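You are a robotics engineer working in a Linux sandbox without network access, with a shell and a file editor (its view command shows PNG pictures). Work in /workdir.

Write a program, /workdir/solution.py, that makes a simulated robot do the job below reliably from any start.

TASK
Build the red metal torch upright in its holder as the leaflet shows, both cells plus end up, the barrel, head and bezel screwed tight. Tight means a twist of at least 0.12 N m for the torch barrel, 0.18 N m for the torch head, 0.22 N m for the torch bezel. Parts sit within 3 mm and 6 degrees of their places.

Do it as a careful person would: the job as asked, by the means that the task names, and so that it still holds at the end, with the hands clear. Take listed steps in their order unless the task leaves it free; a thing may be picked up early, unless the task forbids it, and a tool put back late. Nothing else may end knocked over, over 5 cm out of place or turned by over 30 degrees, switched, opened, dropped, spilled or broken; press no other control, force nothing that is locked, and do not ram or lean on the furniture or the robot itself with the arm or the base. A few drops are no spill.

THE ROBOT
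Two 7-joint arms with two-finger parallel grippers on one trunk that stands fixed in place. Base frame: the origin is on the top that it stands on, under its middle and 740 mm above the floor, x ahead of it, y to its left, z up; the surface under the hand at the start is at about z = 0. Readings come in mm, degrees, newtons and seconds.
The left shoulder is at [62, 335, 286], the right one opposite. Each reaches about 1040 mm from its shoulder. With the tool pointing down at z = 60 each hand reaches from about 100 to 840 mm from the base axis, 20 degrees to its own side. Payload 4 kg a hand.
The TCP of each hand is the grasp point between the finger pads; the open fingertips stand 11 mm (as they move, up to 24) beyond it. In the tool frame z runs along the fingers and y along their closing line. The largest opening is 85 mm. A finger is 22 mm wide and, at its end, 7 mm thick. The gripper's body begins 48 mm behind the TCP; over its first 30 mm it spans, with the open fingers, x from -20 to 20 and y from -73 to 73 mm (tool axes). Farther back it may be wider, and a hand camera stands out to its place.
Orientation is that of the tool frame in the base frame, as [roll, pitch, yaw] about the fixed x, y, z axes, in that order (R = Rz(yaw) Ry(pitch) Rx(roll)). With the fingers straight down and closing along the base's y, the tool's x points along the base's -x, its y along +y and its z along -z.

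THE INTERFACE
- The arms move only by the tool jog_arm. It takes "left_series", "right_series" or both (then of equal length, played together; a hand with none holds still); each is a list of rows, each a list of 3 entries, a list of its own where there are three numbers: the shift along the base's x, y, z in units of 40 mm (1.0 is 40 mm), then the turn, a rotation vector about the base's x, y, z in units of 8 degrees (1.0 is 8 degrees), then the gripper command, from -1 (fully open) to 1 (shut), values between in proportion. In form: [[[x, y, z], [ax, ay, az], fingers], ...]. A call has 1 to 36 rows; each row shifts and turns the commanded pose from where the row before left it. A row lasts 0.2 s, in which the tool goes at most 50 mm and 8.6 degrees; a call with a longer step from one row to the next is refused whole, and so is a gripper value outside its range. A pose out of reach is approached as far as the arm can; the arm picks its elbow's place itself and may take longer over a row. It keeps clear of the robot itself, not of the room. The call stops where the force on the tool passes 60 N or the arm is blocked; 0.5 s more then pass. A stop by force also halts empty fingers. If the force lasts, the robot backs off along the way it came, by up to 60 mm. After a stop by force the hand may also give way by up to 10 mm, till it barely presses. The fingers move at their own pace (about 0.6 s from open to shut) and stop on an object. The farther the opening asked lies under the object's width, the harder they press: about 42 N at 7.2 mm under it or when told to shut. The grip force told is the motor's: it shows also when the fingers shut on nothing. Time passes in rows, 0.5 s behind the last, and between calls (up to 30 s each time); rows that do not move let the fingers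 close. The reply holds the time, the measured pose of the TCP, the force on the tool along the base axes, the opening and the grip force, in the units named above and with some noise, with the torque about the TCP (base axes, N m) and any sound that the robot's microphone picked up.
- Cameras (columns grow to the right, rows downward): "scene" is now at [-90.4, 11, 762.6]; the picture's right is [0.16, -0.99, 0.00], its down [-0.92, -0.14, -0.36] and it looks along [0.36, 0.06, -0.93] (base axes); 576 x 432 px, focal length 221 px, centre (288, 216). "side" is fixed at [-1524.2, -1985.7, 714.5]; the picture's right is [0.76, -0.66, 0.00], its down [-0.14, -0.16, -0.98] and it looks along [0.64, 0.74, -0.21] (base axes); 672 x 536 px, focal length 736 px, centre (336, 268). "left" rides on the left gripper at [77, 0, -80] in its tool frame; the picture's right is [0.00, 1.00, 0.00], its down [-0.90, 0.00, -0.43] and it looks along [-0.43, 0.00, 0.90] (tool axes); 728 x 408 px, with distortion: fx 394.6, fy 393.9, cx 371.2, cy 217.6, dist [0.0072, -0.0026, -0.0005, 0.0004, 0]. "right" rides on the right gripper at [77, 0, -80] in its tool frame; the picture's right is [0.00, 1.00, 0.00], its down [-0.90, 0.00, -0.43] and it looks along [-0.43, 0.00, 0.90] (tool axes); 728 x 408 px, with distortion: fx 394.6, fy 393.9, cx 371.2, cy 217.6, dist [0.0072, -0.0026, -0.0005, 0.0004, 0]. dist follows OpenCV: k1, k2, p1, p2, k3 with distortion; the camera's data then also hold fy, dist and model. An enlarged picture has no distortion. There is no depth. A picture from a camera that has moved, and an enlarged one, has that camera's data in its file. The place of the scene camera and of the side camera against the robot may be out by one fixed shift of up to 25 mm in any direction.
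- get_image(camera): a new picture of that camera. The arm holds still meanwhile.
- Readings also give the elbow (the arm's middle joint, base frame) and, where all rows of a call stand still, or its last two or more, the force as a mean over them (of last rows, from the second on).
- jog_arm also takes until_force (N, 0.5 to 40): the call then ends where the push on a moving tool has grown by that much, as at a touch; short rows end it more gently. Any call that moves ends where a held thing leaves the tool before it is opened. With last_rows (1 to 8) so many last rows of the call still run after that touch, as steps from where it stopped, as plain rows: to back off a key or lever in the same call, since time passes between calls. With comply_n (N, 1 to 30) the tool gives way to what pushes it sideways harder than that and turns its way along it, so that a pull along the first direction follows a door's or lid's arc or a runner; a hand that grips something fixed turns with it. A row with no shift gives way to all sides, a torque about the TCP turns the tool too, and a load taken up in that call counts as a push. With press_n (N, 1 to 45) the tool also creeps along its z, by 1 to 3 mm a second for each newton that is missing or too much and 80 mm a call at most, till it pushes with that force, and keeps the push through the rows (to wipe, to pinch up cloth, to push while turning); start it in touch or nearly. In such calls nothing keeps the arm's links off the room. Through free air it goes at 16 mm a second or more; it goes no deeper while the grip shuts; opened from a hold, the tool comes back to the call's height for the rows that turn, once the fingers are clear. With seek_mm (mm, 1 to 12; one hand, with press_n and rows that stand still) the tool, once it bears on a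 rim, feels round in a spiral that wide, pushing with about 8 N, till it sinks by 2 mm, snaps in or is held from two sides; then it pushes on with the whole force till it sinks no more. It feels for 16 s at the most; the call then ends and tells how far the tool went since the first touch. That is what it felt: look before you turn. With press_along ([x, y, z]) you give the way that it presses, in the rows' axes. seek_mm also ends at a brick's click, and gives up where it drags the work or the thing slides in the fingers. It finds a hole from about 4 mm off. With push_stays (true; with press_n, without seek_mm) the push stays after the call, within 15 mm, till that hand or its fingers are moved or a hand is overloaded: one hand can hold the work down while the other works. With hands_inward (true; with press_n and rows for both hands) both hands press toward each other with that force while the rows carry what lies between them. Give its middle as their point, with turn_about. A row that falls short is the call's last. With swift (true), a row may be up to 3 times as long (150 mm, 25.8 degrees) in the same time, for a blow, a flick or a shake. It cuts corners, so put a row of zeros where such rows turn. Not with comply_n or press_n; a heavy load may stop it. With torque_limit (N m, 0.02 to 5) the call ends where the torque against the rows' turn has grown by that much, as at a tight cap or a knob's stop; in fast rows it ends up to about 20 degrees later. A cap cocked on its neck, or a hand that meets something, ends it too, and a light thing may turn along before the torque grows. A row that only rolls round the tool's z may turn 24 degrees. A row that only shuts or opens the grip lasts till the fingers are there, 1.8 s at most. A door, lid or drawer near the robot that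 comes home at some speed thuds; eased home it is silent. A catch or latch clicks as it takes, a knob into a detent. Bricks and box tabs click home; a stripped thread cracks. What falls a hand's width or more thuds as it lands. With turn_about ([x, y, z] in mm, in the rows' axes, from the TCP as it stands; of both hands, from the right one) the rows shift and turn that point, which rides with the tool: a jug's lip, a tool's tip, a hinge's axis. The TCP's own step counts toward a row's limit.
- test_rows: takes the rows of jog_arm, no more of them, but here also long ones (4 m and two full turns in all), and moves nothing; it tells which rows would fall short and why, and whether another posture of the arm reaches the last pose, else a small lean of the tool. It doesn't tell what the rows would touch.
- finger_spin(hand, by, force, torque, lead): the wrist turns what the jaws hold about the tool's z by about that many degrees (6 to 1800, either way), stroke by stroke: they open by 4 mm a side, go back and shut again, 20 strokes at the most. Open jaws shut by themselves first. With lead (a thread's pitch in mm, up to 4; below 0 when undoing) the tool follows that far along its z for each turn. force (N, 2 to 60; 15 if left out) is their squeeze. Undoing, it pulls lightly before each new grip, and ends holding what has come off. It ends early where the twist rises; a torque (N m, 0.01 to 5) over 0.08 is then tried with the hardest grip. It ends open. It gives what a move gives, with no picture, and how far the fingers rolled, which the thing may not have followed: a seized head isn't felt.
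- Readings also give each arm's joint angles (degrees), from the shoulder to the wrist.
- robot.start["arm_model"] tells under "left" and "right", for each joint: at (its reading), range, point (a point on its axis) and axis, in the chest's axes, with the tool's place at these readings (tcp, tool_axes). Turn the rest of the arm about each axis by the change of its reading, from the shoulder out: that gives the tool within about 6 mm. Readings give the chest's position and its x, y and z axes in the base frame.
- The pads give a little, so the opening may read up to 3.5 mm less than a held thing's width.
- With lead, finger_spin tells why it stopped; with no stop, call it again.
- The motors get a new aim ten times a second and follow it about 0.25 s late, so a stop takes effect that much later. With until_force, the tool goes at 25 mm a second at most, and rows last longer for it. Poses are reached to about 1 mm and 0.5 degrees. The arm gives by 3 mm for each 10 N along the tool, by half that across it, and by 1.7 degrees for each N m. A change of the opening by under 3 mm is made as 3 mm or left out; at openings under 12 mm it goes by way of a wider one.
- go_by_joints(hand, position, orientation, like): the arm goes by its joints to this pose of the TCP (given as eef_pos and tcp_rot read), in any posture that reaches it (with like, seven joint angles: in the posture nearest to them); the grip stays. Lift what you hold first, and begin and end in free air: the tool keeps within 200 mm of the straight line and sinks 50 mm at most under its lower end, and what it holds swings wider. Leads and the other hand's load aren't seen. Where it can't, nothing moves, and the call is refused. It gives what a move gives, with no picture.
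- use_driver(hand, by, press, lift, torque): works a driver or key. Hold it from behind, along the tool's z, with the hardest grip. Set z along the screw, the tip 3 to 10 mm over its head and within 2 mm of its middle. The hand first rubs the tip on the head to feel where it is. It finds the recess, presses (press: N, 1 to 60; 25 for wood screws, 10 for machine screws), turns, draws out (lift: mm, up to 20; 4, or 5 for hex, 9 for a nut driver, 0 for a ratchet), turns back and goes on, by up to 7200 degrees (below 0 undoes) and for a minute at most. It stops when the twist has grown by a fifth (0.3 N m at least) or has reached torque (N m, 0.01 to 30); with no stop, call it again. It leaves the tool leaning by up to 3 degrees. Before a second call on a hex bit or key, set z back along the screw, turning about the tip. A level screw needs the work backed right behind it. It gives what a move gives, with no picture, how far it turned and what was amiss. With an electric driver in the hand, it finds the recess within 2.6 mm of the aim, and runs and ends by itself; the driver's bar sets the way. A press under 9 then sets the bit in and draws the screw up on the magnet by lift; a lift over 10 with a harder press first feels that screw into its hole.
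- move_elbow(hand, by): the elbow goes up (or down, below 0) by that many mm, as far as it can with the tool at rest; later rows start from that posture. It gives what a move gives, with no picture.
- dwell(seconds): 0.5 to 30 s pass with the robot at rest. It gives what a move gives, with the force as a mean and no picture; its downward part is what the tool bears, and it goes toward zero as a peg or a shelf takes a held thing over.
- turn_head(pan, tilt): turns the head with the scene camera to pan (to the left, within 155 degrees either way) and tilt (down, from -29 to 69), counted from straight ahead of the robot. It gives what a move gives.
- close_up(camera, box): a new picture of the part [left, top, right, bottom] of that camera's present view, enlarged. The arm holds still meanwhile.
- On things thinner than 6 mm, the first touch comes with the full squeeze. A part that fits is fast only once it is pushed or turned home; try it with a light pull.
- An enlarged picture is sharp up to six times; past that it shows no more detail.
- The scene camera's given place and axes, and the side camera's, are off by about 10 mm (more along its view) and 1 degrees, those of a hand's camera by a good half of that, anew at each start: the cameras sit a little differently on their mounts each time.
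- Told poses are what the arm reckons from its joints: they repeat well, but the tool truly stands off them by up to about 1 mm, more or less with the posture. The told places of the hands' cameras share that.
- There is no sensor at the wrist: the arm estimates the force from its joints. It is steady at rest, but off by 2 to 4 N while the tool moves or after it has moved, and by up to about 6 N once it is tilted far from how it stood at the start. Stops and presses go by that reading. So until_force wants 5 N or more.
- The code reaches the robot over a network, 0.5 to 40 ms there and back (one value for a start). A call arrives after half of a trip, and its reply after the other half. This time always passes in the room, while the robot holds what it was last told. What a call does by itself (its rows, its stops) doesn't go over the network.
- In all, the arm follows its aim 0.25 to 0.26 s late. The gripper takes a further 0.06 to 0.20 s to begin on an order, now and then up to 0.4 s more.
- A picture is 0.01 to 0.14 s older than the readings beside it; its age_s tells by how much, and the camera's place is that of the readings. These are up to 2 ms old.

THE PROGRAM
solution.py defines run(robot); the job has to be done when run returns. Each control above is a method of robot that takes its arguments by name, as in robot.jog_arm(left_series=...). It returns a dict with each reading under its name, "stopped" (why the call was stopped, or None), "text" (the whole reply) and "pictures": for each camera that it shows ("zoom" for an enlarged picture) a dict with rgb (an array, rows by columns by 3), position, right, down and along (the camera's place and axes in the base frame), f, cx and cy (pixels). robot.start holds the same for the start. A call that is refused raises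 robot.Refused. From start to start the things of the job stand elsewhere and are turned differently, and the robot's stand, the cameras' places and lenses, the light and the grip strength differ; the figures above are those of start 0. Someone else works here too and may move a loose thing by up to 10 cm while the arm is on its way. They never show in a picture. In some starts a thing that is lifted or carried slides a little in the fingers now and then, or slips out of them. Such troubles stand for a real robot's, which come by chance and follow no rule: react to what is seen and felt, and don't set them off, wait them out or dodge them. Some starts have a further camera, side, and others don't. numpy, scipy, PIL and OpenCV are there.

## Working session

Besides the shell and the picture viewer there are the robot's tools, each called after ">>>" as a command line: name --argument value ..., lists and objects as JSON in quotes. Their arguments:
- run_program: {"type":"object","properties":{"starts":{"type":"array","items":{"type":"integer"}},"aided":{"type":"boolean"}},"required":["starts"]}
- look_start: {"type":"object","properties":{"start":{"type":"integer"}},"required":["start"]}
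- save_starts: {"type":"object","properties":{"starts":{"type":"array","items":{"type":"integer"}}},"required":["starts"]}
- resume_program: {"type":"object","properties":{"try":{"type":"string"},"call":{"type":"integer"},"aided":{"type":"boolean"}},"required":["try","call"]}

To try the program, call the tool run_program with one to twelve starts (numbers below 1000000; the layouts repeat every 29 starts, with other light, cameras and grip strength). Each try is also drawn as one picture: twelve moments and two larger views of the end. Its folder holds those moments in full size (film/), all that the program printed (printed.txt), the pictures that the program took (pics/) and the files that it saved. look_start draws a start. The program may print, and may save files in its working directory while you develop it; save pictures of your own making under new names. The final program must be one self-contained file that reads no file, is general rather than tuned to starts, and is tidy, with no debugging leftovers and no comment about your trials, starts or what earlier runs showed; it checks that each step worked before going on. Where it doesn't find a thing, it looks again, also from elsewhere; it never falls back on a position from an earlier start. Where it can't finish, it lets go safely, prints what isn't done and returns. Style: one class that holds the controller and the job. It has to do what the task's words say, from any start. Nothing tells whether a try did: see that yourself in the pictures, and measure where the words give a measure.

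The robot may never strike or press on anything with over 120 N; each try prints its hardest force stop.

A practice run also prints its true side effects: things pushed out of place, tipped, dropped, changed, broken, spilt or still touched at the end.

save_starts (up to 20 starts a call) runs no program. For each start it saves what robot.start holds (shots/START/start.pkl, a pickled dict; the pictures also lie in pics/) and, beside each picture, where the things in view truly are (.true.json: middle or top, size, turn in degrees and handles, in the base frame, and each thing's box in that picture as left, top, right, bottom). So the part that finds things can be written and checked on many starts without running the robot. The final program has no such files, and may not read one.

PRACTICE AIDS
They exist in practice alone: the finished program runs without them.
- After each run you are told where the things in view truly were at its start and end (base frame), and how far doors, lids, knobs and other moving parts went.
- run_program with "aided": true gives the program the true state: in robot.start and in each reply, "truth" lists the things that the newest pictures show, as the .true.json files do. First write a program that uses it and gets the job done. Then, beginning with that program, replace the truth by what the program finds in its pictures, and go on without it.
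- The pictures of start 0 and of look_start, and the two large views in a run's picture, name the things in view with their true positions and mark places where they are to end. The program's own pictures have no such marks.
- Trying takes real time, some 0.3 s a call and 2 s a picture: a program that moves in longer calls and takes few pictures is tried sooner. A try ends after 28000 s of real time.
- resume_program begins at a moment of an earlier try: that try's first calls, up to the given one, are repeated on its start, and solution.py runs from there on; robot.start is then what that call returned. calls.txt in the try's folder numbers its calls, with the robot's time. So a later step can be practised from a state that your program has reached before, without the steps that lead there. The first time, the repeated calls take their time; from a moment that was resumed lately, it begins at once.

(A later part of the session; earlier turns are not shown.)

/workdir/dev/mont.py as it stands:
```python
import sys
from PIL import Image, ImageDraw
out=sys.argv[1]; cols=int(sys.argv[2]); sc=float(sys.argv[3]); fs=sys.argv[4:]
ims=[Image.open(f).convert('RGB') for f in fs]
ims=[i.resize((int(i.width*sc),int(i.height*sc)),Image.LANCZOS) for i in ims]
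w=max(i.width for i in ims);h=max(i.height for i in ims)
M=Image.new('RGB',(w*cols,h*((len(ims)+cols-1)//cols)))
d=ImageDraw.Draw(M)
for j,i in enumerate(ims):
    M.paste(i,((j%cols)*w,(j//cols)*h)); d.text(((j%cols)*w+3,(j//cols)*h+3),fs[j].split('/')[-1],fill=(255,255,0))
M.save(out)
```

View /tmp/a.png

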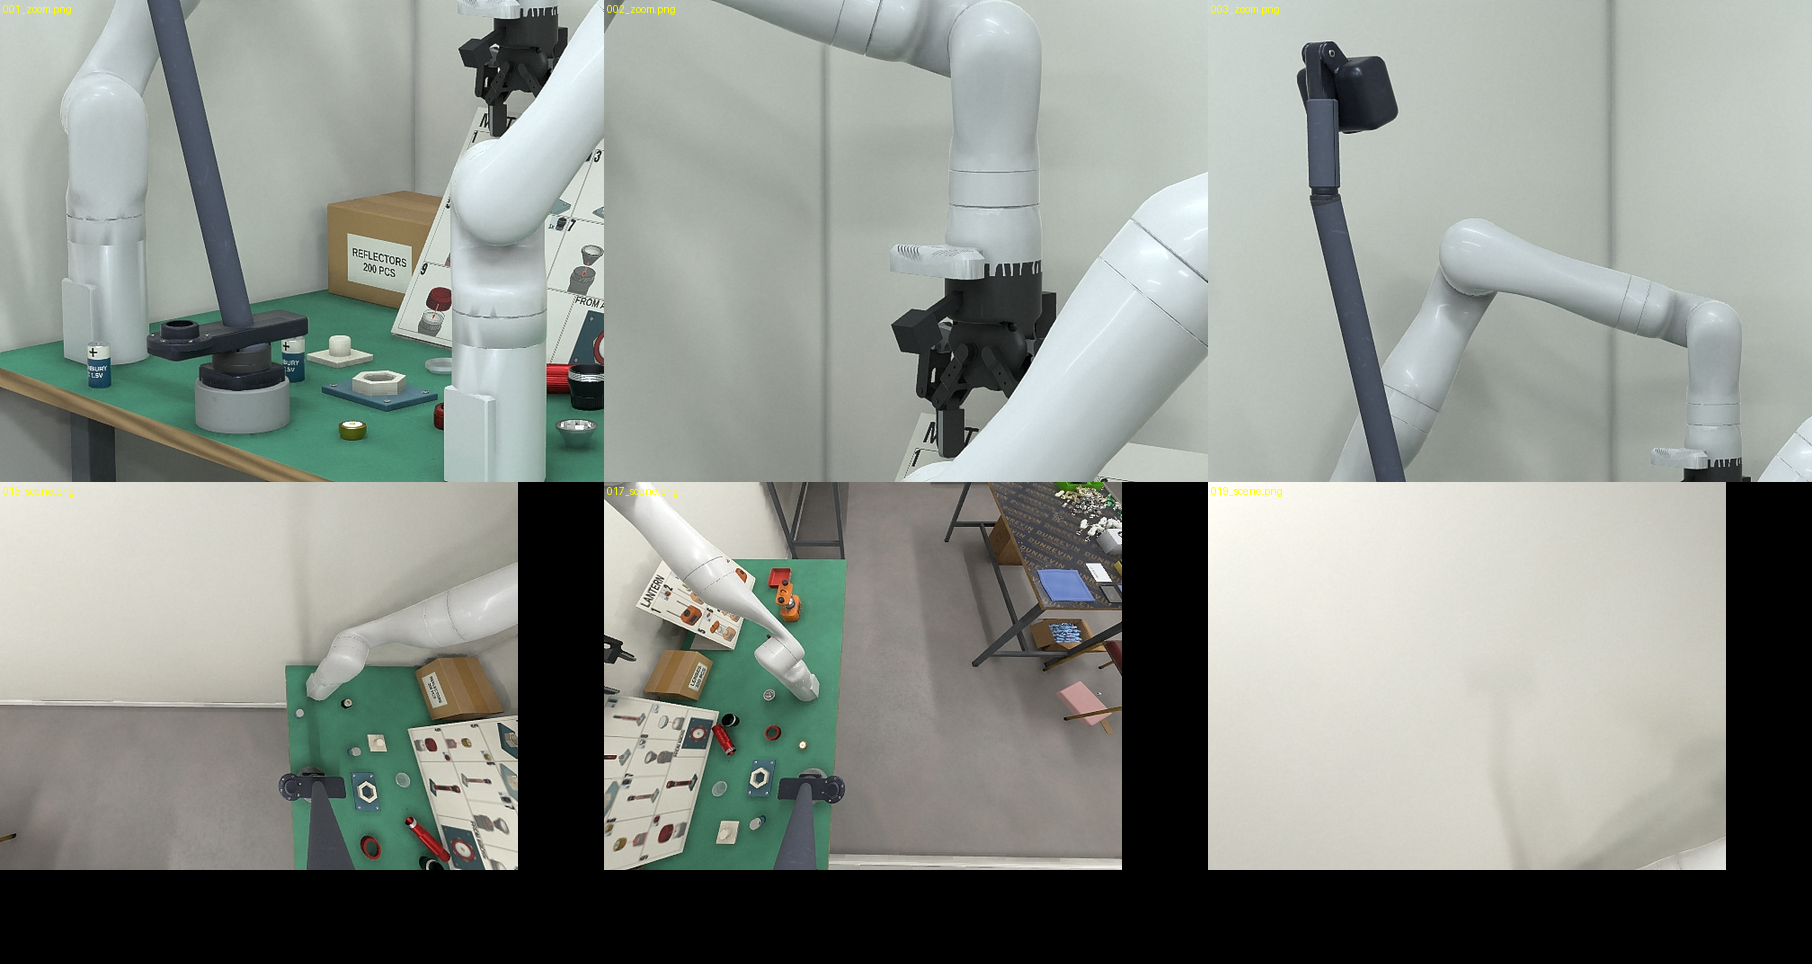

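```bash
cd /workdir; cat > dev/geo.py <<'E'
import numpy as np, cv2, json, pickle, glob
def load(png):
    d=json.load(open(png[:-4]+'.json')); d={k:(np.array(v,float) if isinstance(v,list) else v) for k,v in d.items()}
    d['rgb']=cv2.imread(png)[:,:,::-1].copy(); return d
def project(p,P):
    P=np.asarray(P,float); d=P-p['position']
    z=d@p['along']; x=d@p['right']/z; y=d@p['down']/z
    if 'dist' in p:
        k1,k2,p1,p2,k3=p['dist']; r=x*x+y*y; k=1+k1*r+k2*r*r
        x,y=x*k+2*p1*x*y+p2*(r+2*x*x), y*k+p1*(r+2*y*y)+2*p2*x*y
    return np.stack([p['cx']+p['f']*x,p['cy']+p.get('fy',p['f'])*y],-1)
def ray(p,u,v):
    return p['along']+p['right']*(u-p['cx'])/p['f']+p['down']*(v-p['cy'])/p.get('fy',p['f'])
def hit(p,u,v,z):
    r=ray(p,u,v); return p['position']+r*(z-p['position'][2])/r[2]
def ortho(p,x0,x1,y0,y1,z=0,s=1.0):
    X,Y=np.meshgrid(np.arange(x1,x0,-s),np.arange(y1,y0,-s),indexing='ij')
    uv=project(p,np.stack([X,Y,np.full_like(X,z)],-1)).astype(np.float32)
    return cv2.remap(p['rgb'],uv[...,0]-.5,uv[...,1]-.5,cv2.INTER_CUBIC)
def truth(i):
    th={}
    for f in glob.glob(f'/workdir/shots/{i}/pics/*.true.json'):
        for t in json.load(open(f))['things']: th[(t['name'],tuple(t['centre']))]=t
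    return list(th.values())
def start(i): return pickle.load(open(f'/workdir/shots/{i}/start.pkl','rb'))
E
python3 - <<'E'
import sys; sys.path.insert(0,'dev')
from geo import *
for i in range(29):
    s=start(i); p=s['pictures']['scene']
    o=ortho(p,-200.,450.,-800.,900.,z=8,s=2.)
    h=cv2.cvtColor(o,cv2.COLOR_RGB2HSV)
    m=((h[...,0]>92)&(h[...,0]<112)&(h[...,1]>70)&(h[...,2]>60)).astype(np.uint8)
    m=cv2.morphologyEx(m,cv2.MORPH_CLOSE,np.ones((5,5)))
    cs,_=cv2.findContours(m,cv2.RETR_EXTERNAL,cv2.CHAIN_APPROX_NONE)
    out=[]
    for c in sorted(cs,key=lambda c:-len(c))[:2]:
        (u,v),(a,b),an=cv2.minAreaRect(c)
        x,y=450-2*v,900-2*u
        if a*b>150: out.append(f'({x:.0f},{y:.0f}) {2*a:.0f}x{2*b:.0f} {an:.0f} dL {np.hypot(x-60,y-330):.0f} dR {np.hypot(x-60,y+330):.0f}')
    print(i,out,[(t['name'][:6],t['centre'][:2]) for t in truth(i) if t['name'] in('barrel peg','lens carton')])
E
```

```text
0 ['(160,-28) 104x68 -0 dL 372 dR 318', '(420,-213) 60x22 90 dL 651 dR 379'] [('lens c', [540.0, -370.0]), ('barrel', [245.0, 130.0])]
1 ['(122,-62) 32x68 7 dL 397 dR 275', '(131,13) 23x52 4 dL 324 dR 351'] [('lens c', [490.0, -370.0]), ('barrel', [195.0, 130.0])]
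2 ['(173,-18) 66x100 90 dL 366 dR 332'] [('barrel', [290.0, 104.0])]
3 [] [('lens c', [540.0, -370.0]), ('barrel', [160.0, 102.0])]
4 ['(123,5) 54x22 90 dL 331 dR 341'] [('lens c', [490.0, -320.0]), ('barrel', [196.0, 192.0])]
5 ['(176,-21) 110x76 0 dL 370 dR 330', '(432,-145) 49x23 55 dL 603 dR 415'] [('lens c', [540.0, -370.0]), ('barrel', [245.0, 130.0])]
6 ['(182,52) 36x74 14 dL 303 dR 401', '(182,124) 74x37 74 dL 240 dR 470'] [('barrel', [245.0, 230.0])]
7 ['(180,83) 64x98 90 dL 275 dR 430'] [('barrel', [245.0, 230.0])]
8 ['(176,342) 62x32 78 dL 117 dR 682'] [('lens c', [540.0, 30.0]), ('barrel', [245.0, 530.0])]
9 ['(176,-34) 71x105 88 dL 382 dR 318'] [('barrel', [245.0, 130.0]), ('lens c', [540.0, -370.0])]
10 ['(190,-16) 64x100 90 dL 370 dR 340'] [('lens c', [540.0, -370.0]), ('barrel', [245.0, 130.0])]
11 ['(175,-18) 70x104 90 dL 367 dR 333', '(432,-202) 18x43 29 dL 649 dR 394'] [('lens c', [540.0, -370.0]), ('barrel', [259.0, 123.0])]
12 ['(199,319) 56x28 79 dL 140 dR 664'] [('lens c', [540.0, 30.0]), ('barrel', [245.0, 530.0])]
13 ['(189,-34) 66x100 90 dL 386 dR 323'] [('lens c', [540.0, -370.0]), ('barrel', [245.0, 130.0])]
14 ['(201,-300) 73x42 66 dL 646 dR 144'] [('barrel', [105.0, -480.0])]
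15 ['(192,21) 106x71 2 dL 336 dR 375'] [('barrel', [254.0, 131.0]), ('lens c', [540.0, -320.0])]
16 ['(160,11) 68x102 90 dL 334 dR 355'] [('barrel', [245.0, 130.0]), ('lens c', [540.0, -370.0])]
17 [] [('lens c', [540.0, 230.0])]
18 ['(191,-1) 70x102 90 dL 356 dR 354'] [('lens c', [540.0, -370.0]), ('barrel', [245.0, 130.0])]
19 ['(210,-73) 38x18 60 dL 430 dR 297'] [('barrel', [246.0, 130.0]), ('lens c', [540.0, -370.0])]
20 ['(142,73) 74x38 76 dL 270 dR 411', '(153,-0) 56x29 85 dL 343 dR 343'] [('lens c', [490.0, -320.0]), ('barrel', [195.0, 180.0])]
21 [] [('barrel', [142.0, -119.0])]
22 ['(161,-15) 70x106 90 dL 359 dR 331', '(428,-208) 20x52 21 dL 652 dR 387'] [('lens c', [540.0, -370.0]), ('barrel', [245.0, 130.0])]
23 ['(167,-333) 70x106 90 dL 672 dR 107'] [('barrel', [105.0, -480.0])]
24 ['(160,61) 35x67 11 dL 287 dR 403', '(159,131) 66x31 79 dL 222 dR 472'] [('barrel', [245.0, 230.0]), ('lens c', [540.0, -270.0])]
25 ['(180,22) 72x104 90 dL 331 dR 372'] [('barrel', [245.0, 180.0]), ('lens c', [540.0, -320.0])]
26 ['(195,334) 69x32 80 dL 135 dR 678'] [('lens c', [540.0, 30.0]), ('barrel', [245.0, 530.0])]
27 ['(191,292) 74x108 90 dL 136 dR 636'] [('lens c', [540.0, -70.0]), ('barrel', [245.0, 430.0])]
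28 ['(172,114) 71x35 74 dL 243 dR 458', '(173,41) 30x69 7 dL 310 dR 388'] [('barrel', [206.0, 225.0]), ('lens c', [540.0, -270.0])]
```

```bash
cd /workdir; python3 - <<'E'
import sys; sys.path.insert(0,'dev')
from geo import *
from scipy.spatial.transform import Rotation as Ro
np.set_printoptions(precision=3,suppress=True,linewidth=150)
for i in (0,14):
  s=start(i)
  for h in ('left','right'):
    m=s['arm_model'][h]
    P=np.array(m['point']);A=np.array(m['axis']);tcp=np.array(m['tcp']);T=np.array(m['tool_axes']).T
    R=np.eye(3);t=np.zeros(3);P0=[];A0=[]
    for k in range(7):
        P0.append(R@P[k]+t);A0.append(R@A[k])
        Rk=Ro.from_rotvec(A[k]/np.linalg.norm(A[k])*np.radians(-m['at'][k])).as_matrix()
        t=R@(P[k]-Rk@P[k])+t;R=R@Rk
    print(i,h);print(np.c_[np.array(P0),np.array(A0)],R@tcp+t,'\n',R@T)
for i in range(29):
    s=start(i); print(i,s['left_joint angles'],s['left_eef_pos'],s['left_tcp_rot'][2],s['right_joint angles'],s['right_eef_pos'],s['right_tcp_rot'][2])
E
```

```text
0 left
[[  60.     330.    -128.3      0.       0.      -1.   ]
 [  59.993  335.323   -0.       0.       1.       0.   ]
 [  59.963  341.711  210.428   -0.      -0.       1.   ]
 [  59.98   335.354  420.837    0.       1.       0.   ]
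 [  59.977  328.923  629.214    0.      -0.       1.   ]
 [  60.029  328.817  735.213    0.       1.       0.   ]
 [  60.023  328.629  902.613   -0.      -0.       1.   ]] [  60.008  328.649 1044.713] 
 [[-1. -0. -0.]
 [ 0. -1. -0.]
 [-0. -0.  1.]]
0 right
[[  60.    -330.    -128.3      0.       0.       1.   ]
 [  60.009 -335.326    0.       0.       1.       0.   ]
 [  59.982 -341.759  210.404   -0.       0.      -1.   ]
 [  60.054 -335.378  420.791    0.       1.       0.   ]
 [  60.06  -328.992  629.218   -0.       0.      -1.   ]
 [  60.119 -328.788  735.06     0.       1.       0.   ]
 [  60.116 -328.601  902.46    -0.       0.      -1.   ]] [  60.136 -328.56  1044.56 ] 
 [[-1.  0.  0.]
 [-0. -1. -0.]
 [ 0. -0.  1.]]
14 left
[[  60.     330.    -128.3      0.       0.      -1.   ]
 [  60.002  335.385    0.       0.       1.       0.   ]
 [  59.998  341.762  210.448    0.      -0.       1.   ]
 [  60.013  335.377  420.764    0.       1.       0.   ]
 [  60.034  329.035  629.165    0.       0.       1.   ]
 [  59.947  328.79   735.119    0.       1.      -0.   ]
 [  59.897  328.675  902.62     0.      -0.       1.   ]] [  59.9    328.631 1044.62 ] 
 [[-1. -0.  0.]
 [ 0. -1. -0.]
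 [ 0. -0.  1.]]
14 right
[[  60.    -330.    -128.3      0.       0.       1.   ]
 [  59.954 -335.36     0.      -0.       1.       0.   ]
 [  60.016 -341.777  210.458    0.       0.      -1.   ]
 [  59.952 -335.364  420.846    0.       1.       0.   ]
 [  59.934 -329.064  629.295    0.      -0.      -1.   ]
 [  59.986 -328.859  735.217    0.       1.      -0.   ]
 [  59.969 -328.619  902.717    0.      -0.      -1.   ]] [  59.927 -328.587 1044.717] 
 [[-1.  0. -0.]
 [-0. -1.  0.]
 [-0.  0.  1.]]
0 [25.7, 28.2, -16.3, 79.8, 8.0, 73.1, 137.6] [458.1, 41.6, 257.7] 180.0 [-39.8, 39.5, -83.1, 92.2, 39.5, 83.9, 133.7] [467.9, -276.7, 276.0] 179.9
1 [-0.6, 18.4, -35.6, 87.4, 10.8, 77.7, 144.1] [434.1, 152.2, 311.1] -180.0 [-6.6, 21.2, -41.5, 97.4, 15.2, 67.1, 141.1] [428.7, -166.9, 249.4] 180.0
2 [-128.9, -44.4, -71.1, 93.9, -42.3, 100.2, -124.6] [420.9, 344.2, 324.7] 179.9 [47.1, 23.9, -0.4, 84.8, 0.2, 71.2, 132.4] [376.0, 15.6, 260.1] 180.0
3 [1.5, 20.2, -33.7, 91.9, 11.7, 71.4, 142.8] [435.9, 146.4, 273.3] 179.9 [-17.1, 31.5, -55.5, 80.7, 25.9, 81.1, 141.6] [503.9, -203.7, 292.0] 179.9
4 [32.0, 22.5, 65.4, 90.3, -20.7, 80.5, -144.8] [463.3, 422.6, 309.0] 180.0 [40.7, 18.8, -3.8, 88.2, 1.3, 73.0, 135.3] [375.1, -29.7, 283.3] -180.0
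5 [36.2, 25.9, -18.9, 81.4, 8.5, 74.1, 124.3] [375.3, -26.5, 270.7] 179.9 [-8.7, 29.4, 32.4, 80.1, -15.8, 75.0, -138.2] [496.9, -564.9, 258.1] 180.0
6 [-92.3, -25.8, -50.4, 108.4, -19.7, 88.9, -134.7] [285.3, 360.5, 344.0] -180.0 [52.5, 24.5, 4.2, 67.3, -1.8, 88.1, 131.3] [373.8, 46.4, 348.8] 179.9
7 [-93.5, -26.1, -51.8, 114.9, -20.4, 82.5, -132.4] [278.4, 365.7, 308.4] 180.0 [52.4, 25.3, 3.2, 69.2, -1.4, 85.6, 130.5] [372.2, 51.8, 331.8] 179.9
8 [-16.2, 26.5, 26.4, 82.1, -11.8, 74.3, -136.6] [464.6, 591.8, 265.0] -180.0 [52.4, 25.7, 2.6, 70.1, -1.2, 84.2, 130.1] [372.3, 55.3, 323.5] 179.9
9 [40.2, 24.6, 66.2, 80.9, -22.5, 88.6, -155.6] [493.8, 344.7, 347.3] -180.0 [22.9, 28.2, -19.4, 81.7, 9.5, 71.8, 136.8] [456.5, -50.0, 250.2] 179.9
10 [17.5, 36.5, -24.1, 60.4, 14.1, 85.8, 141.6] [540.0, 61.1, 294.3] -180.0 [20.2, 20.6, 46.6, 96.3, -15.8, 69.9, -149.9] [464.1, -426.6, 259.3] 180.0
11 [-12.2, 20.4, -50.1, 90.4, 15.9, 76.7, 140.2] [428.4, 166.1, 302.1] 180.0 [-35.2, 35.1, -77.6, 85.6, 34.3, 86.5, 137.8] [477.3, -260.3, 308.7] 179.8
12 [7.6, 9.9, 36.3, 89.1, -5.8, 82.8, -150.8] [412.8, 472.9, 350.7] 179.9 [52.1, 26.3, 2.5, 76.3, -1.2, 77.3, 130.4] [373.0, 52.5, 284.6] -180.0
13 [-5.0, 32.6, -41.7, 80.6, 21.7, 75.0, 142.0] [517.6, 164.9, 253.8] -179.8 [-27.2, 26.9, -54.3, 92.0, 22.6, 72.9, 149.0] [476.4, -261.9, 263.7] -180.0
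14 [31.3, 42.1, -10.9, 43.3, 7.3, 95.1, 141.2] [543.2, -13.1, 317.9] 180.0 [-36.2, 24.8, 8.3, 83.8, -3.7, 71.7, -135.1] [416.0, -644.6, 259.0] -180.0
15 [-3.3, 16.0, -33.9, 92.7, 9.0, 74.3, 147.8] [423.6, 176.6, 296.9] -179.8 [-7.0, 18.5, -44.9, 81.8, 13.0, 84.9, 142.5] [432.3, -156.9, 350.7] 180.0
16 [-3.3, 16.5, -34.0, 94.0, 9.6, 72.5, 147.4] [424.8, 176.1, 287.2] 180.0 [2.6, 22.3, -36.7, 86.9, 13.7, 75.3, 139.1] [443.4, -126.0, 289.3] 179.9
17 [-84.3, 4.8, 6.1, 94.0, -0.5, 81.2, -89.5] [62.5, 677.2, 347.6] 179.9 [53.7, 29.0, 3.2, 79.5, -1.7, 71.5, 129.6] [370.6, 65.4, 244.0] 179.9
18 [7.2, 23.7, -30.4, 92.0, 12.7, 67.7, 139.7] [443.6, 121.8, 245.1] 180.0 [-44.0, 41.6, -86.8, 95.9, 41.8, 83.5, 132.4] [457.0, -294.3, 264.1] 179.9
19 [-4.1, 18.9, -36.6, 96.4, 12.1, 68.6, 144.6] [427.7, 170.9, 262.6] 180.0 [-32.7, 21.5, -72.6, 89.8, 20.3, 84.0, 139.0] [410.5, -207.9, 338.9] 179.9
20 [18.2, 25.8, -23.7, 80.7, 10.4, 75.7, 137.7] [454.4, 69.0, 279.8] -180.0 [4.2, 30.7, 41.2, 80.1, -20.2, 76.7, -142.6] [523.3, -502.7, 261.1] 179.8
21 [-48.8, 38.1, -89.2, 93.4, 38.1, 86.7, 137.2] [446.4, 311.4, 298.1] -179.9 [2.3, 22.0, -38.6, 82.7, 13.7, 80.0, 139.1] [442.9, -121.5, 314.9] -179.7
22 [37.2, 26.8, -17.4, 83.8, 8.3, 70.7, 124.3] [375.5, -28.3, 249.4] 180.0 [11.9, 25.8, 46.8, 88.6, -19.0, 74.0, -142.4] [486.8, -478.3, 264.3] -179.9
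23 [35.4, 46.2, -8.5, 31.6, 6.3, 102.5, 140.1] [541.5, -43.1, 337.0] -180.0 [-25.0, 16.7, 17.2, 88.1, -5.0, 75.9, -137.3] [397.3, -588.9, 301.5] 180.0
24 [-24.0, -1.8, 2.7, 117.3, 0.1, 64.4, -153.3] [303.4, 451.4, 261.7] -180.0 [44.4, 21.3, -2.7, 81.7, 1.0, 77.0, 132.8] [376.2, 2.4, 297.5] 180.0
25 [-31.0, 23.1, -70.8, 95.3, 22.3, 77.7, 136.7] [411.3, 205.1, 300.7] -180.0 [-17.7, 19.3, -56.6, 85.0, 16.1, 84.3, 141.0] [424.6, -176.5, 346.1] -179.9
26 [8.2, 10.5, 39.9, 98.1, -7.1, 73.8, -146.8] [397.6, 484.6, 301.3] 180.0 [49.4, 24.9, 0.4, 79.0, -0.2, 76.2, 131.0] [374.5, 35.2, 282.5] 180.0
27 [-24.4, 23.6, 18.6, 80.8, -7.5, 76.8, -136.9] [440.2, 610.2, 288.1] -179.9 [48.3, 25.1, -0.5, 82.1, 0.3, 72.8, 131.0] [375.2, 30.0, 264.4] 179.9
28 [-95.7, -28.0, -48.2, 114.3, -20.5, 85.5, -127.3] [266.9, 374.6, 318.9] -179.9 [51.6, 24.4, 3.6, 75.8, -1.5, 79.8, 131.9] [374.1, 38.0, 303.2] -180.0
```

```bash
cd /workdir; cat > dev/base.py <<'E'
import numpy as np, pickle, time
from scipy.spatial.transform import Rotation as Ro
np.set_printoptions(precision=2,suppress=True,linewidth=160)
def rot(axis,deg): return Ro.from_rotvec(np.asarray(axis,float)*np.radians(deg)).as_matrix()
def RR(e): return Ro.from_euler('xyz',e,degrees=True).as_matrix()
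def grip_frame(yaw,tilt=0.0):
    """tool x (camera side) points to heading yaw; tilt>0 swings the fingers toward the camera's side (camera up)"""
    return rot([0,0,1],yaw)@np.diag([1.,-1,-1])@rot([0,1,0],tilt)
class B:
    def __init__(s,robot):
        s.r=robot; s.st=robot.start; s.g={'left':-1,'right':-1}; s.log=[]
    def pose(s,h): return np.array(s.st[h+'_eef_pos'],float),RR(s.st[h+'_tcp_rot'])
    def call(s,name,**k):
        r=getattr(s.r,name)(**k)
        if 'left_eef_pos' in r: s.st=r
        s.log.append((name,k,{a:b for a,b in r.items() if a!='pictures'}))
        return r
    def rows(s,h,p,R,step=40,turn=None):
        p0,R0=s.pose(h); d=np.array(p,float)-p0; rv=Ro.from_matrix(R@R0.T).as_rotvec(degrees=True)
        n=int(max(1,np.ceil(np.linalg.norm(d)/step),np.ceil(np.linalg.norm(rv)/8)))
        return [[list(d/n/40),list(rv/n/8),s.g[h]]]*n
    def move(s,h,p,R=None,step=40,**k):
        if R is None: R=s.pose(h)[1]
        rows=s.rows(h,p,R,step)
        for i in range(0,len(rows),36): r=s.call('jog_arm',**{h+'_series':rows[i:i+36]},**k)
        return r
    def grip(s,h,w):
        s.g[h]=float(np.clip(1-2*w/85,-1,1)); return s.call('jog_arm',**{h+'_series':[[[0,0,0],[0,0,0],s.g[h]]]})
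    def show(s,h,tag=''):
        t=s.st; print(tag,h[0],t[h+'_eef_pos'],t[h+'_tcp_rot'],'F',t[h+'_wrist_force'],'T',t[h+'_ft_torque'],'w',t[h+'_grip_width'],t[h+'_grasp_force'],t['stopped'] or '')
    def zoom_at(s,cam,P,rad):
        """enlarged picture around base point P with half height rad mm"""
        p,R=s.pose(cam); c=p+R@[77,0,-80]; d=R.T@(np.array(P)-c)
        z=d@[-.4305,0,.9026]; u=371.2+394.6*d[1]/z; v=217.6+394*(d@[-.9026,0,-.4305])/z
        hh=max(34,394*rad/z); hw=hh*728/408
        u=np.clip(u,hw,728-hw); v=np.clip(v,hh,408-hh)
        return s.call('close_up',camera=cam,box=[int(u-hw),int(v-hh),int(u+hw),int(v+hh)])
    def save(s): pickle.dump(s.log,open('log.pkl','wb'))
E
cat > dev/e1.py <<'E'
def run(robot):
    b=B(robot)
    b.move('left',[420,250,330]); b.move('right',[400,-250,330])
    def view(h,P,yaw,tilt,rad,dist=170):
        # camera looks at P from dist
        R=grip_frame(yaw,tilt); al=R@[-.4305,0,.9026]; c=np.array(P)-al*dist; p=c-R@[77,0,-80]
        p0,R0=b.pose(h); b.move(h,[p0[0],p0[1],max(p0[2],160)]); b.move(h,[p[0],p[1],max(p[2],160)],R); b.move(h,p,R); b.show(h); print(b.st[h+'_joint angles'],b.st[h+'_elbow'])
        b.zoom_at(h,P,rad)
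    b.move('right',[300,-250,300])
    view('right',[160,-164,10],180,-30,32,230)
    view('right',[196,-303,10],180,-30,32,230)
    view('right',[316,-204,21],180+40,-30,36,230)
    view('right',[327,-139,16],180+43,10,50,230)
    view('right',[304,14,5],180+60,-30,30,230)
    view('right',[170,-20,15],180,25,55,230)
    view('right',[157,270,16],270,-25,28,230)
    view('right',[150,99,25],270,-25,38,230)
    view('right',[245,130,14],270,-25,38,230)
    view('right',[48,-124,7],180,-10,20,230)
    b.call('get_image',camera='right')
    b.call('close_up',camera='side',box=[260,170,420,300])
    b.save()
E
cat dev/base.py dev/e1.py > solution.py
```

```text
(no output)
```

>>> run_program --starts '[0]' --aided true

```text
start 0: the program ran to its end; ended at 40 s after 45 calls; force stops 0; side effects: none; picture: runs/005_start0/film.png
truly, at the start (base frame, mm): tail cap middle [157.0, 270.0, 16.0], turned 141.0 degrees; round cell middle [-28.0, 225.0, 25.0], turned -154.0 degrees; round cell middle [150.0, 99.0, 25.0], turned -169.0 degrees; led holder middle [48.0, -124.0, 7.0], turned -37.0 degrees; wide reflector middle [196.0, -303.0, 12.0], turned -161.0 degrees; round lens middle [304.0, 14.0, 5.0], turned -151.0 degrees; torch barrel middle [327.0, -139.0, 16.0], turned 133.0 degrees; torch head middle [316.0, -204.0, 21.0], turned 102.0 degrees; torch bezel middle [160.0, -164.0, 10.0], turned 109.0 degrees; leaflet middle [471.0, -27.0, 133.0], turned -88.0 degrees; lens carton middle [540.0, -370.0, 45.0], turned -93.0 degrees; barrel peg middle [245.0, 130.0, 14.0], turned -90.0 degrees; reflector carton middle [535.0, 315.0, 60.0], turned -88.0 degrees; burnt module middle [245.0, -560.0, 20.0], turned -70.0 degrees
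truly, at the end (base frame, mm): tail cap middle [157.0, 270.0, 16.0], turned 141.0 degrees; round cell middle [-28.0, 225.0, 25.0], turned -154.0 degrees; round cell middle [150.0, 99.0, 25.0], turned -169.0 degrees; led holder middle [48.0, -124.0, 7.0], turned -37.0 degrees; wide reflector middle [196.0, -303.0, 12.0], turned -161.0 degrees; round lens middle [304.0, 14.0, 5.0], turned -151.0 degrees; torch barrel middle [327.0, -139.0, 16.0], turned 133.0 degrees; torch head middle [316.0, -204.0, 21.0], turned 102.0 degrees; torch bezel middle [160.0, -164.0, 10.0], turned 109.0 degrees; reflector carton middle [535.0, 315.0, 60.0], turned -88.0 degrees; barrel peg middle [245.0, 130.0, 14.0], turned -90.0 degrees; leaflet middle [471.0, -27.0, 133.0], turned -88.0 degrees
 r [77.1, -163.8, 110.8] [-179.9, 29.8, 179.9] F [-0.2, -0.1, 0.4] T [0.06, 0.14, -0.24] w 85.3 0.1 
[0.9, -53.0, -87.8, 145.0, -35.7, 42.4, 119.7] [-280.1, -347.1, 534.1]
 r [85.2, -192.9, 159.1] [180.0, 29.7, 179.9] F [-0.1, -1.3, -0.2] T [0.26, -0.08, -0.2] w 85.3 0.1 
[13.1, -50.0, -70.3, 145.0, -22.4, 50.9, 116.0] [-254.9, -413.0, 552.2]
 r [86.3, -193.4, 160.6] [-180.0, 29.7, -179.7] F [-0.1, -1.1, 0.5] T [0.2, 0.0, -0.18] w 85.3 0.1 
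[15.7, -43.2, -74.3, 145.1, -16.0, 47.4, 105.3] [-218.9, -419.1, 587.9]
 r [89.1, -190.9, 161.0] [-179.4, 29.1, -178.9] F [-0.2, -0.7, 0.2] T [0.13, -0.05, -0.18] w 85.3 0.0 
[17.3, -25.5, -87.4, 144.9, 4.2, 43.5, 75.0] [-115.0, -395.9, 663.2]
 r [92.3, -186.8, 162.0] [-179.3, 29.1, -177.4] F [-0.5, -0.8, 0.6] T [0.22, -0.11, -0.1] w 85.3 0.1 
[17.1, -23.4, -88.2, 145.1, 7.3, 42.7, 73.0] [-102.0, -392.0, 670.1]
 r [203.8, -20.5, 140.3] [-179.9, -24.9, 179.7] F [-1.3, -0.6, 2.2] T [0.07, -0.32, 0.05] w 85.3 0.1 
[-103.2, -36.0, -133.3, 108.1, -39.4, 75.0, 169.1] [101.9, -81.9, 624.0]
 r [171.8, 113.6, 158.3] [171.5, 6.0, -126.4] F [-0.3, -1.1, 0.5] T [0.04, -0.14, -0.05] w 85.3 0.0 
[-108.5, -24.4, -175.5, 106.5, -13.0, 41.9, 175.7] [98.1, -159.0, 668.9]
 r [168.5, 108.3, 160.4] [172.9, 7.5, -124.7] F [-0.1, 0.3, 0.4] T [-0.26, -0.08, -0.07] w 85.3 0.0 
[-106.5, -23.1, -174.7, 108.2, -11.2, 40.3, 175.0] [89.9, -166.0, 673.0]
 r [170.3, 105.9, 159.9] [173.7, 8.6, -123.3] F [-1.2, 0.2, 1.0] T [-0.18, -0.27, -0.34] w 85.3 0.0 
[-106.2, -22.6, -174.5, 109.3, -10.4, 38.9, 175.9] [87.9, -169.1, 674.1]
 r [3.4, -123.5, 128.7] [-179.8, 9.9, -180.0] F [-0.9, -0.7, 1.2] T [0.14, -0.08, -0.26] w 85.3 0.1 
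[-9.9, -21.0, -108.9, 137.4, -16.3, 38.6, 93.1] [-95.9, -316.9, 675.9]
```

```bash
cd /workdir; python3 dev/mont.py /tmp/a.png 3 0.7 runs/005_start0/pics/0[0-9][1-9]_*.png runs/005_start0/pics/0[1-9]0_*.png
```

```text
(no output)
```

View /tmp/a.png

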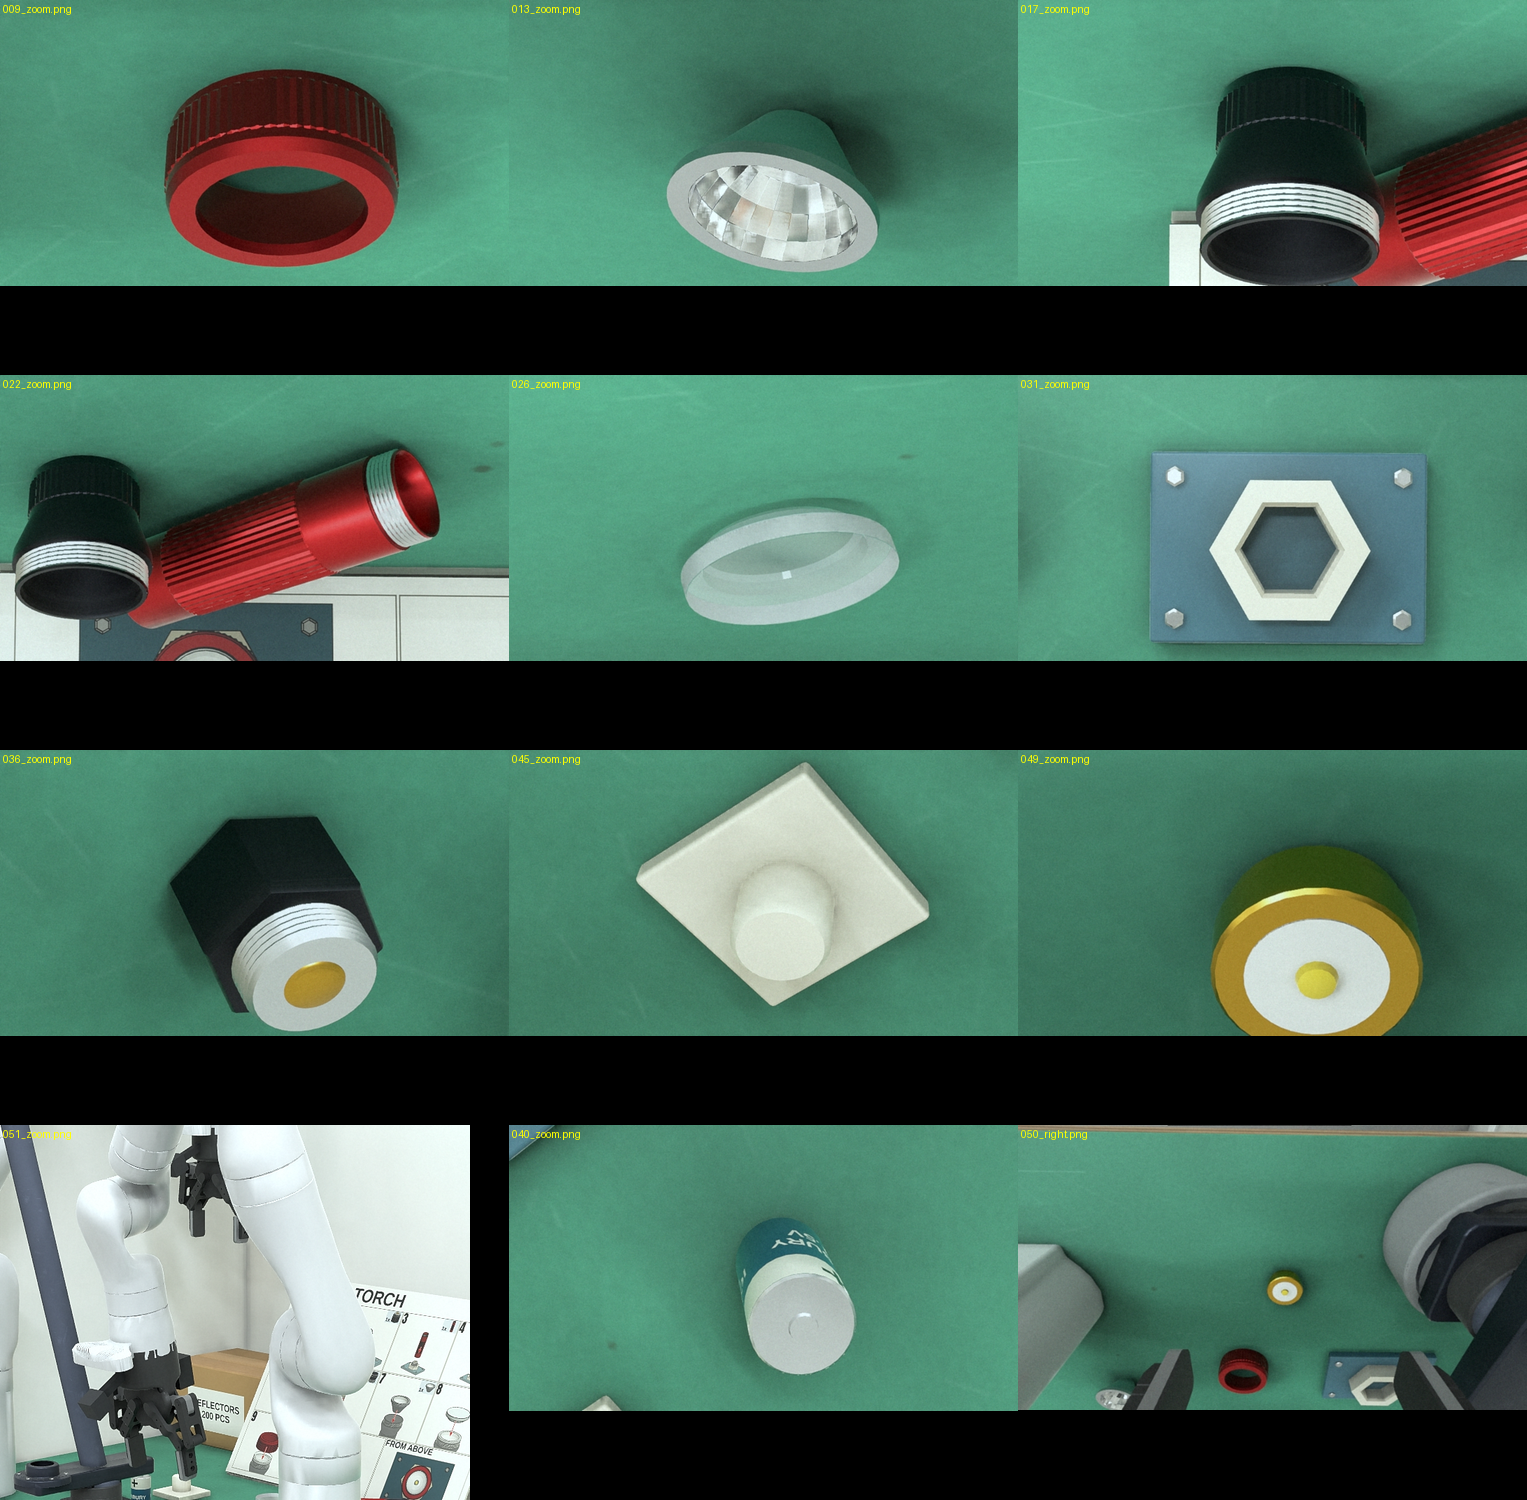

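```bash
cd /workdir; cat > dev/kin.py <<'E'
def axis_turns(axis, angles):
    """Rotation matrices about one unit axis, for an array of angles in degrees."""
    a = np.radians(angles)[..., None, None]
    x, y, z = axis
    k = np.array([[0, -z, y], [z, 0, -x], [-y, x, 0]])
    return np.eye(3) + np.sin(a) * k + (1 - np.cos(a)) * (k @ k)


class Arm:
    def __init__(self, model, chest):
        R, t = np.eye(3), np.zeros(3)
        points, axes = [], []
        for point, axis, at in zip(model["point"], model["axis"], model["at"]):
            point, axis = np.array(point), np.array(axis) / np.linalg.norm(axis)
            points.append(R @ point + t + chest)
            axes.append(np.round(R @ axis))
            back = axis_turns(axis, np.array(-at))
            t, R = R @ (point - back @ point) + t, R @ back
        self.points, self.axes = np.array(points), np.array(axes)
        self.tcp = R @ np.array(model["tcp"]) + t + chest
        self.tool = np.round(R @ np.array(model["tool_axes"]).T)
        self.low, self.high = np.array(model["range"]).T
        self.shoulder = np.r_[self.points[0, :2], self.points[1, 2]]
        self.upper = self.points[3, 2] - self.points[1, 2]
        self.fore = self.points[5, 2] - self.points[3, 2]
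        self.hand = self.tcp[2] - self.points[5, 2]

    def chain(self, q):
        q = np.atleast_2d(q)
        R, t = np.tile(np.eye(3), (len(q), 1, 1)), np.zeros((len(q), 3))
        points, axes = [], []
        for k in range(7):
            points.append(R @ self.points[k] + t)
            axes.append(R @ self.axes[k])
            R = R @ axis_turns(self.axes[k], q[:, k])
            t = points[-1] - R @ self.points[k]
        return R @ self.tcp + t, R @ self.tool, np.stack(points, 1), np.stack(axes, 1)

    def follow(self, q, p, R, steps=3):
        for k in range(steps + 1):
            at, turn, points, axes = self.chain(q)
            off = np.concatenate([(p - at) / 300, Ro.from_matrix(R @ turn.transpose(0, 2, 1)).as_rotvec()], 1)
            if k == steps:
                return q, 300 * np.linalg.norm(off, axis=1)
            J = np.concatenate([np.cross(axes, at[:, None] - points) / 300, axes], 2)
            gain = np.linalg.solve(J.transpose(0, 2, 1) @ J + 1e-4 * np.eye(6), off[..., None])
            q = q + np.clip(np.degrees((J @ gain)[..., 0]), -20, 20)

    def solve(self, p, R, swivel=0.0, flip=False):
        d = p - self.hand * R[:, :, 2] - self.shoulder
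        n = np.linalg.norm(d, axis=1)
        d, n = d / n[:, None], np.clip(n, 200, self.upper + self.fore - 0.5)
        up = np.array([0, 0, 1.0]) - d * d[:, 2:]
        up /= np.linalg.norm(up, axis=1)[:, None] + 1e-9
        side = np.cross(up, d)
        s = np.radians(np.broadcast_to(swivel, n.shape))[:, None]
        up, side = np.cos(s) * up + np.sin(s) * side, np.cos(s) * side - np.sin(s) * up
        lift = np.arccos((self.upper ** 2 + n ** 2 - self.fore ** 2) / (2 * self.upper * n))[:, None]
        bend = 180 - np.degrees(np.arccos((self.upper ** 2 + self.fore ** 2 - n ** 2) / (2 * self.upper * self.fore)))
        z = np.cos(lift) * d + np.sin(lift) * up
        first = np.stack([np.cross(side, z), side, z], 2)
        rest = (first @ axis_turns([0, 1, 0], bend)).transpose(0, 2, 1) @ R @ self.tool.T
        q = np.concatenate([self.zyz(first, 2, False), bend[:, None], self.zyz(rest, 0, flip)], 1)
        q = (q * self.axes.sum(1) + 180) % 360 - 180
        return self.follow(q, p, R, 4)

    @staticmethod
    def zyz(R, small, flip):
        a = np.degrees(np.stack([np.arctan2(R[:, 1, 2], R[:, 0, 2]), np.arccos(np.clip(R[:, 2, 2], -1, 1)),
                                 np.arctan2(R[:, 2, 1], -R[:, 2, 0])], 1))
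        other = (np.abs(a[:, small]) > 90) ^ flip
        return np.where(other[:, None], a * [1, -1, 1] + [180, 0, 180], a)
E
cat > dev/e2.py <<'E'
def run(robot):
    b=B(robot)
    arms={h:Arm(robot.start['arm_model'][h],np.array(robot.start['chest position'])) for h in ('left','right')}
    def goq(h,q,seg=400):
        q0=np.array(b.st[h+'_joint angles']); q=np.array(q,float); n=int(np.ceil(np.abs(q-q0).max()/seg+1e-6))
        for i in range(1,n+1):
            qi=q0+(q-q0)*i/n
            p,R,_,_=arms[h].chain(qi); t0=b.st['clock']
            try: r=b.call('go_by_joints',hand=h,position=list(p[0]),orientation=list(Ro.from_matrix(R[0]).as_euler('xyz',degrees=True)),like=list(qi))
            except robot.Refused as e: print('refused',e); return
            p1,R1=b.pose(h); pf=arms[h].chain(np.array(b.st[h+'_joint angles']))[0][0]
            print(h,'dt %.1f'%(b.st['clock']-t0),'dq',np.abs(qi-q0).max().round(),np.array(b.st[h+'_joint angles'])-qi,p1-p[0],p1-pf,r['stopped'])
    def gop(h,p,R):
        q,e=arms[h].solve(np.array([p],float),R[None]); print('ik',q[0],e); goq(h,q[0])
    goq('left',[0,-10,0,35,0,90,170]); print(b.st['text'][:60],b.st['text'][-160:])
    goq('right',[0,-10,0,35,0,90,170])
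    b.call('turn_head',pan=0,tilt=69); b.call('get_image',camera='scene')
    gop('left',[330,130,330],grip_frame(0))
    b.grip('left',60)
    # right camera looks level along +y at the left hand
    R=grip_frame(90,90+25.5); c=np.array([330,-250,440.]); gop('right',c-R@[77,0,-80],R)
    b.call('get_image',camera='right')
    gop('left',[330,130,330],grip_frame(-90)); b.call('get_image',camera='right')
    b.grip('left',30); b.call('get_image',camera='right')
    goq('left',[0,-10,0,35,0,90,170])
    R=grip_frame(130,80+25.5); c=np.array([300,-330,250.]); gop('right',c-R@[77,0,-80],R)
    b.call('get_image',camera='right')
    b.save()
E
python3 - <<'E'
exec(open('dev/base.py').read());exec(open('dev/kin.py').read())
import sys; sys.path.insert(0,'dev')
from geo import *
s=start(0);p=s['pictures']['scene']
print('wall foot',hit(p,213,330,-740),hit(p,190,425,-740)); print('table',hit(p,166,284,0),hit(p,200,155,0),hit(p,570,352,0),hit(p,470,150,0))
p=s['pictures']['side']; print(hit(p,380,418,-740),hit(p,500,455,-740),hit(p,660,490,-740),hit(p,100,485,-740),hit(p,230,458,-740))
for h in('left','right'):
    a=Arm(s['arm_model'][h],np.array(s['chest position']))
    print(a.chain(np.array(s[h+'_joint angles']))[:2])
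    t=time.time();N=2000;rng=np.random.default_rng(0)
    P=np.c_[rng.uniform(100,400,N),rng.uniform(-200,200,N),rng.uniform(20,300,N)];R=np.array([grip_frame(rng.uniform(-180,180),rng.uniform(-40,40)) for _ in range(N)])
    t=time.time();q,e=a.solve(P,R,rng.uniform(-30,30,N));print(time.time()-t,np.percentile(e,[50,90,99]),q[:3])
    for c,R in (([330,-250,440.],grip_frame(90,115.5)),([300,-330,250.],grip_frame(130,105.5))):
        print(a.solve((np.array(c)-R@[77,0,-80])[None],R[None]))
E
```

```text
wall foot [-318.24  436.4  -740.  ] [-775.99  432.17 -740.  ]
table [-98.5  418.07   0.  ] [413.97 459.8    0.  ] [ -97.19 -842.92    0.  ] [ 614.03 -649.9     0.  ]
[ 824.9   396.74 -740.  ] [ 942.33 -224.97 -740.  ] [1170.15 -820.88 -740.  ] [-473.96  657.7  -740.  ] [  44.69  516.44 -740.  ]
(array([[457.94,  41.39, 257.47]]), array([[[-1.,  0.,  0.],
        [ 0.,  1.,  0.],
        [-0.,  0., -1.]]]))
0.027343273162841797 [0.   0.   1.81] [[  43.4    11.89  -17.7   126.2    32.25   58.8  -135.99]
 [  72.5    49.21  -36.8    74.56   48.84   86.65   39.58]
 [  24.36   27.24  -35.34  125.69   -0.95   61.86  150.82]]
(array([[  85.11,   89.18,    0.  ,    4.27,  -38.78, -150.94,  136.15]]), array([158.24]))
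(array([[  28.1 ,   99.02,    0.  ,    4.27,   79.8 , -164.72,  -96.3 ]]), array([403.95]))
(array([[ 467.74, -276.96,  275.6 ]]), array([[[-1.,  0.,  0.],
        [ 0.,  1., -0.],
        [-0., -0., -1.]]]))
0.026129961013793945 [0.   0.   0.02] [[ 75.46  26.82   8.23 101.53   6.42  26.68 -20.13]
 [ 24.35 -19.   -47.37 155.94  20.24  19.32 113.45]
 [ 81.29  36.09  26.5  102.73 -59.18  61.99 127.81]]
(array([[ -19.4 ,   44.49,    0.07,  137.21,  -69.79,  114.97, -178.22]]), array([0.]))
(array([[-22.77,  70.12,   0.07, 109.18, -27.29, 106.15, 179.73]]), array([0.]))
```

```bash
cd /workdir; python3 - <<'E'
s=open('dev/e2.py').read()
i=s.index("    gop('left',[330,130,330]")
s=s[:i]+'''    b.call('turn_head',pan=-50,tilt=55); b.call('get_image',camera='scene')
    b.call('close_up',camera='side',box=[220,200,370,320])
    gop('left',[400,0,450],grip_frame(90))
    b.grip('left',60)
    b.call('turn_head',pan=0,tilt=34);b.call('close_up',camera='scene',box=[188,100,388,250])
    gop('left',[400,0,450],grip_frame(0));b.call('close_up',camera='scene',box=[188,100,388,250])
    b.grip('left',30); b.call('close_up',camera='scene',box=[188,100,388,250])
    gop('right',[400,-330,400],grip_frame(90,80)); b.call('get_image',camera='right')
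    gop('left',[400,0,450],grip_frame(180)); b.call('get_image',camera='right')
    gop('left',[400,0,450],grip_frame(90)); b.call('get_image',camera='right')
    b.save()
'''
open('dev/e2.py','w').write(s)
exec(open('dev/base.py').read());exec(open('dev/kin.py').read())
import sys; sys.path.insert(0,'dev')
from geo import *
s=start(0)
a=Arm(s['arm_model']['right'],np.array(s['chest position']))
for p,R in (([400,-330,400],grip_frame(90,80)),([400,-200,400],grip_frame(90,100)),([400,-150,450],grip_frame(90,90))): print(a.solve(np.array([p],float),R[None]))
a=Arm(s['arm_model']['left'],np.array(s['chest position']))
for y in (0,90,180): print(a.solve(np.array([[400,0,450.]]),grip_frame(y)[None]))
E
```

```text
(array([[-42.02,  30.09,   0.04,  98.54, -53.19, 114.02, 140.59]]), array([0.]))
(array([[-27.36,  35.44,   0.05, 118.51, -69.27, 110.82, 155.36]]), array([0.]))
(array([[-21.  ,  20.72,   0.06, 116.19, -74.31, 104.23, 138.88]]), array([0.]))
(array([[ 44.  ,  24.23,   0.02,  49.13,  -0.01, 106.65, -43.98]]), array([0.]))
(array([[  44.  ,   24.23,    0.02,   49.12,   -0.01,  106.65, -133.98]]), array([0.]))
(array([[ 44.  ,  24.22,   0.02,  49.13,  -0.01, 106.65, 136.02]]), array([0.]))
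```

```bash
cd /workdir; python3 - <<'E'
s=open('dev/e2.py').read()
s=s.replace("gop('right',[400,-330,400],grip_frame(90,80)); b.call('get_image',camera='right')","gop('left',[400,60,300],grip_frame(0)); gop('right',[400,-330,450],grip_frame(90,60)); gop('right',[400,-200,400],grip_frame(90,100)); b.call('get_image',camera='right')")
s=s.replace("gop('left',[400,0,450],grip_frame(180)); b.call('get_image',camera='right')","b.grip('left',85); gop('left',[400,60,300],grip_frame(90)); b.call('get_image',camera='right')")
s=s.replace("gop('left',[400,0,450],grip_frame(90)); b.call('get_image',camera='right')","b.grip('left',40); b.call('get_image',camera='right')")
open('dev/e2.py','w').write(s)
E
cat dev/base.py dev/kin.py dev/e2.py > solution.py
```

```text
(no output)
```

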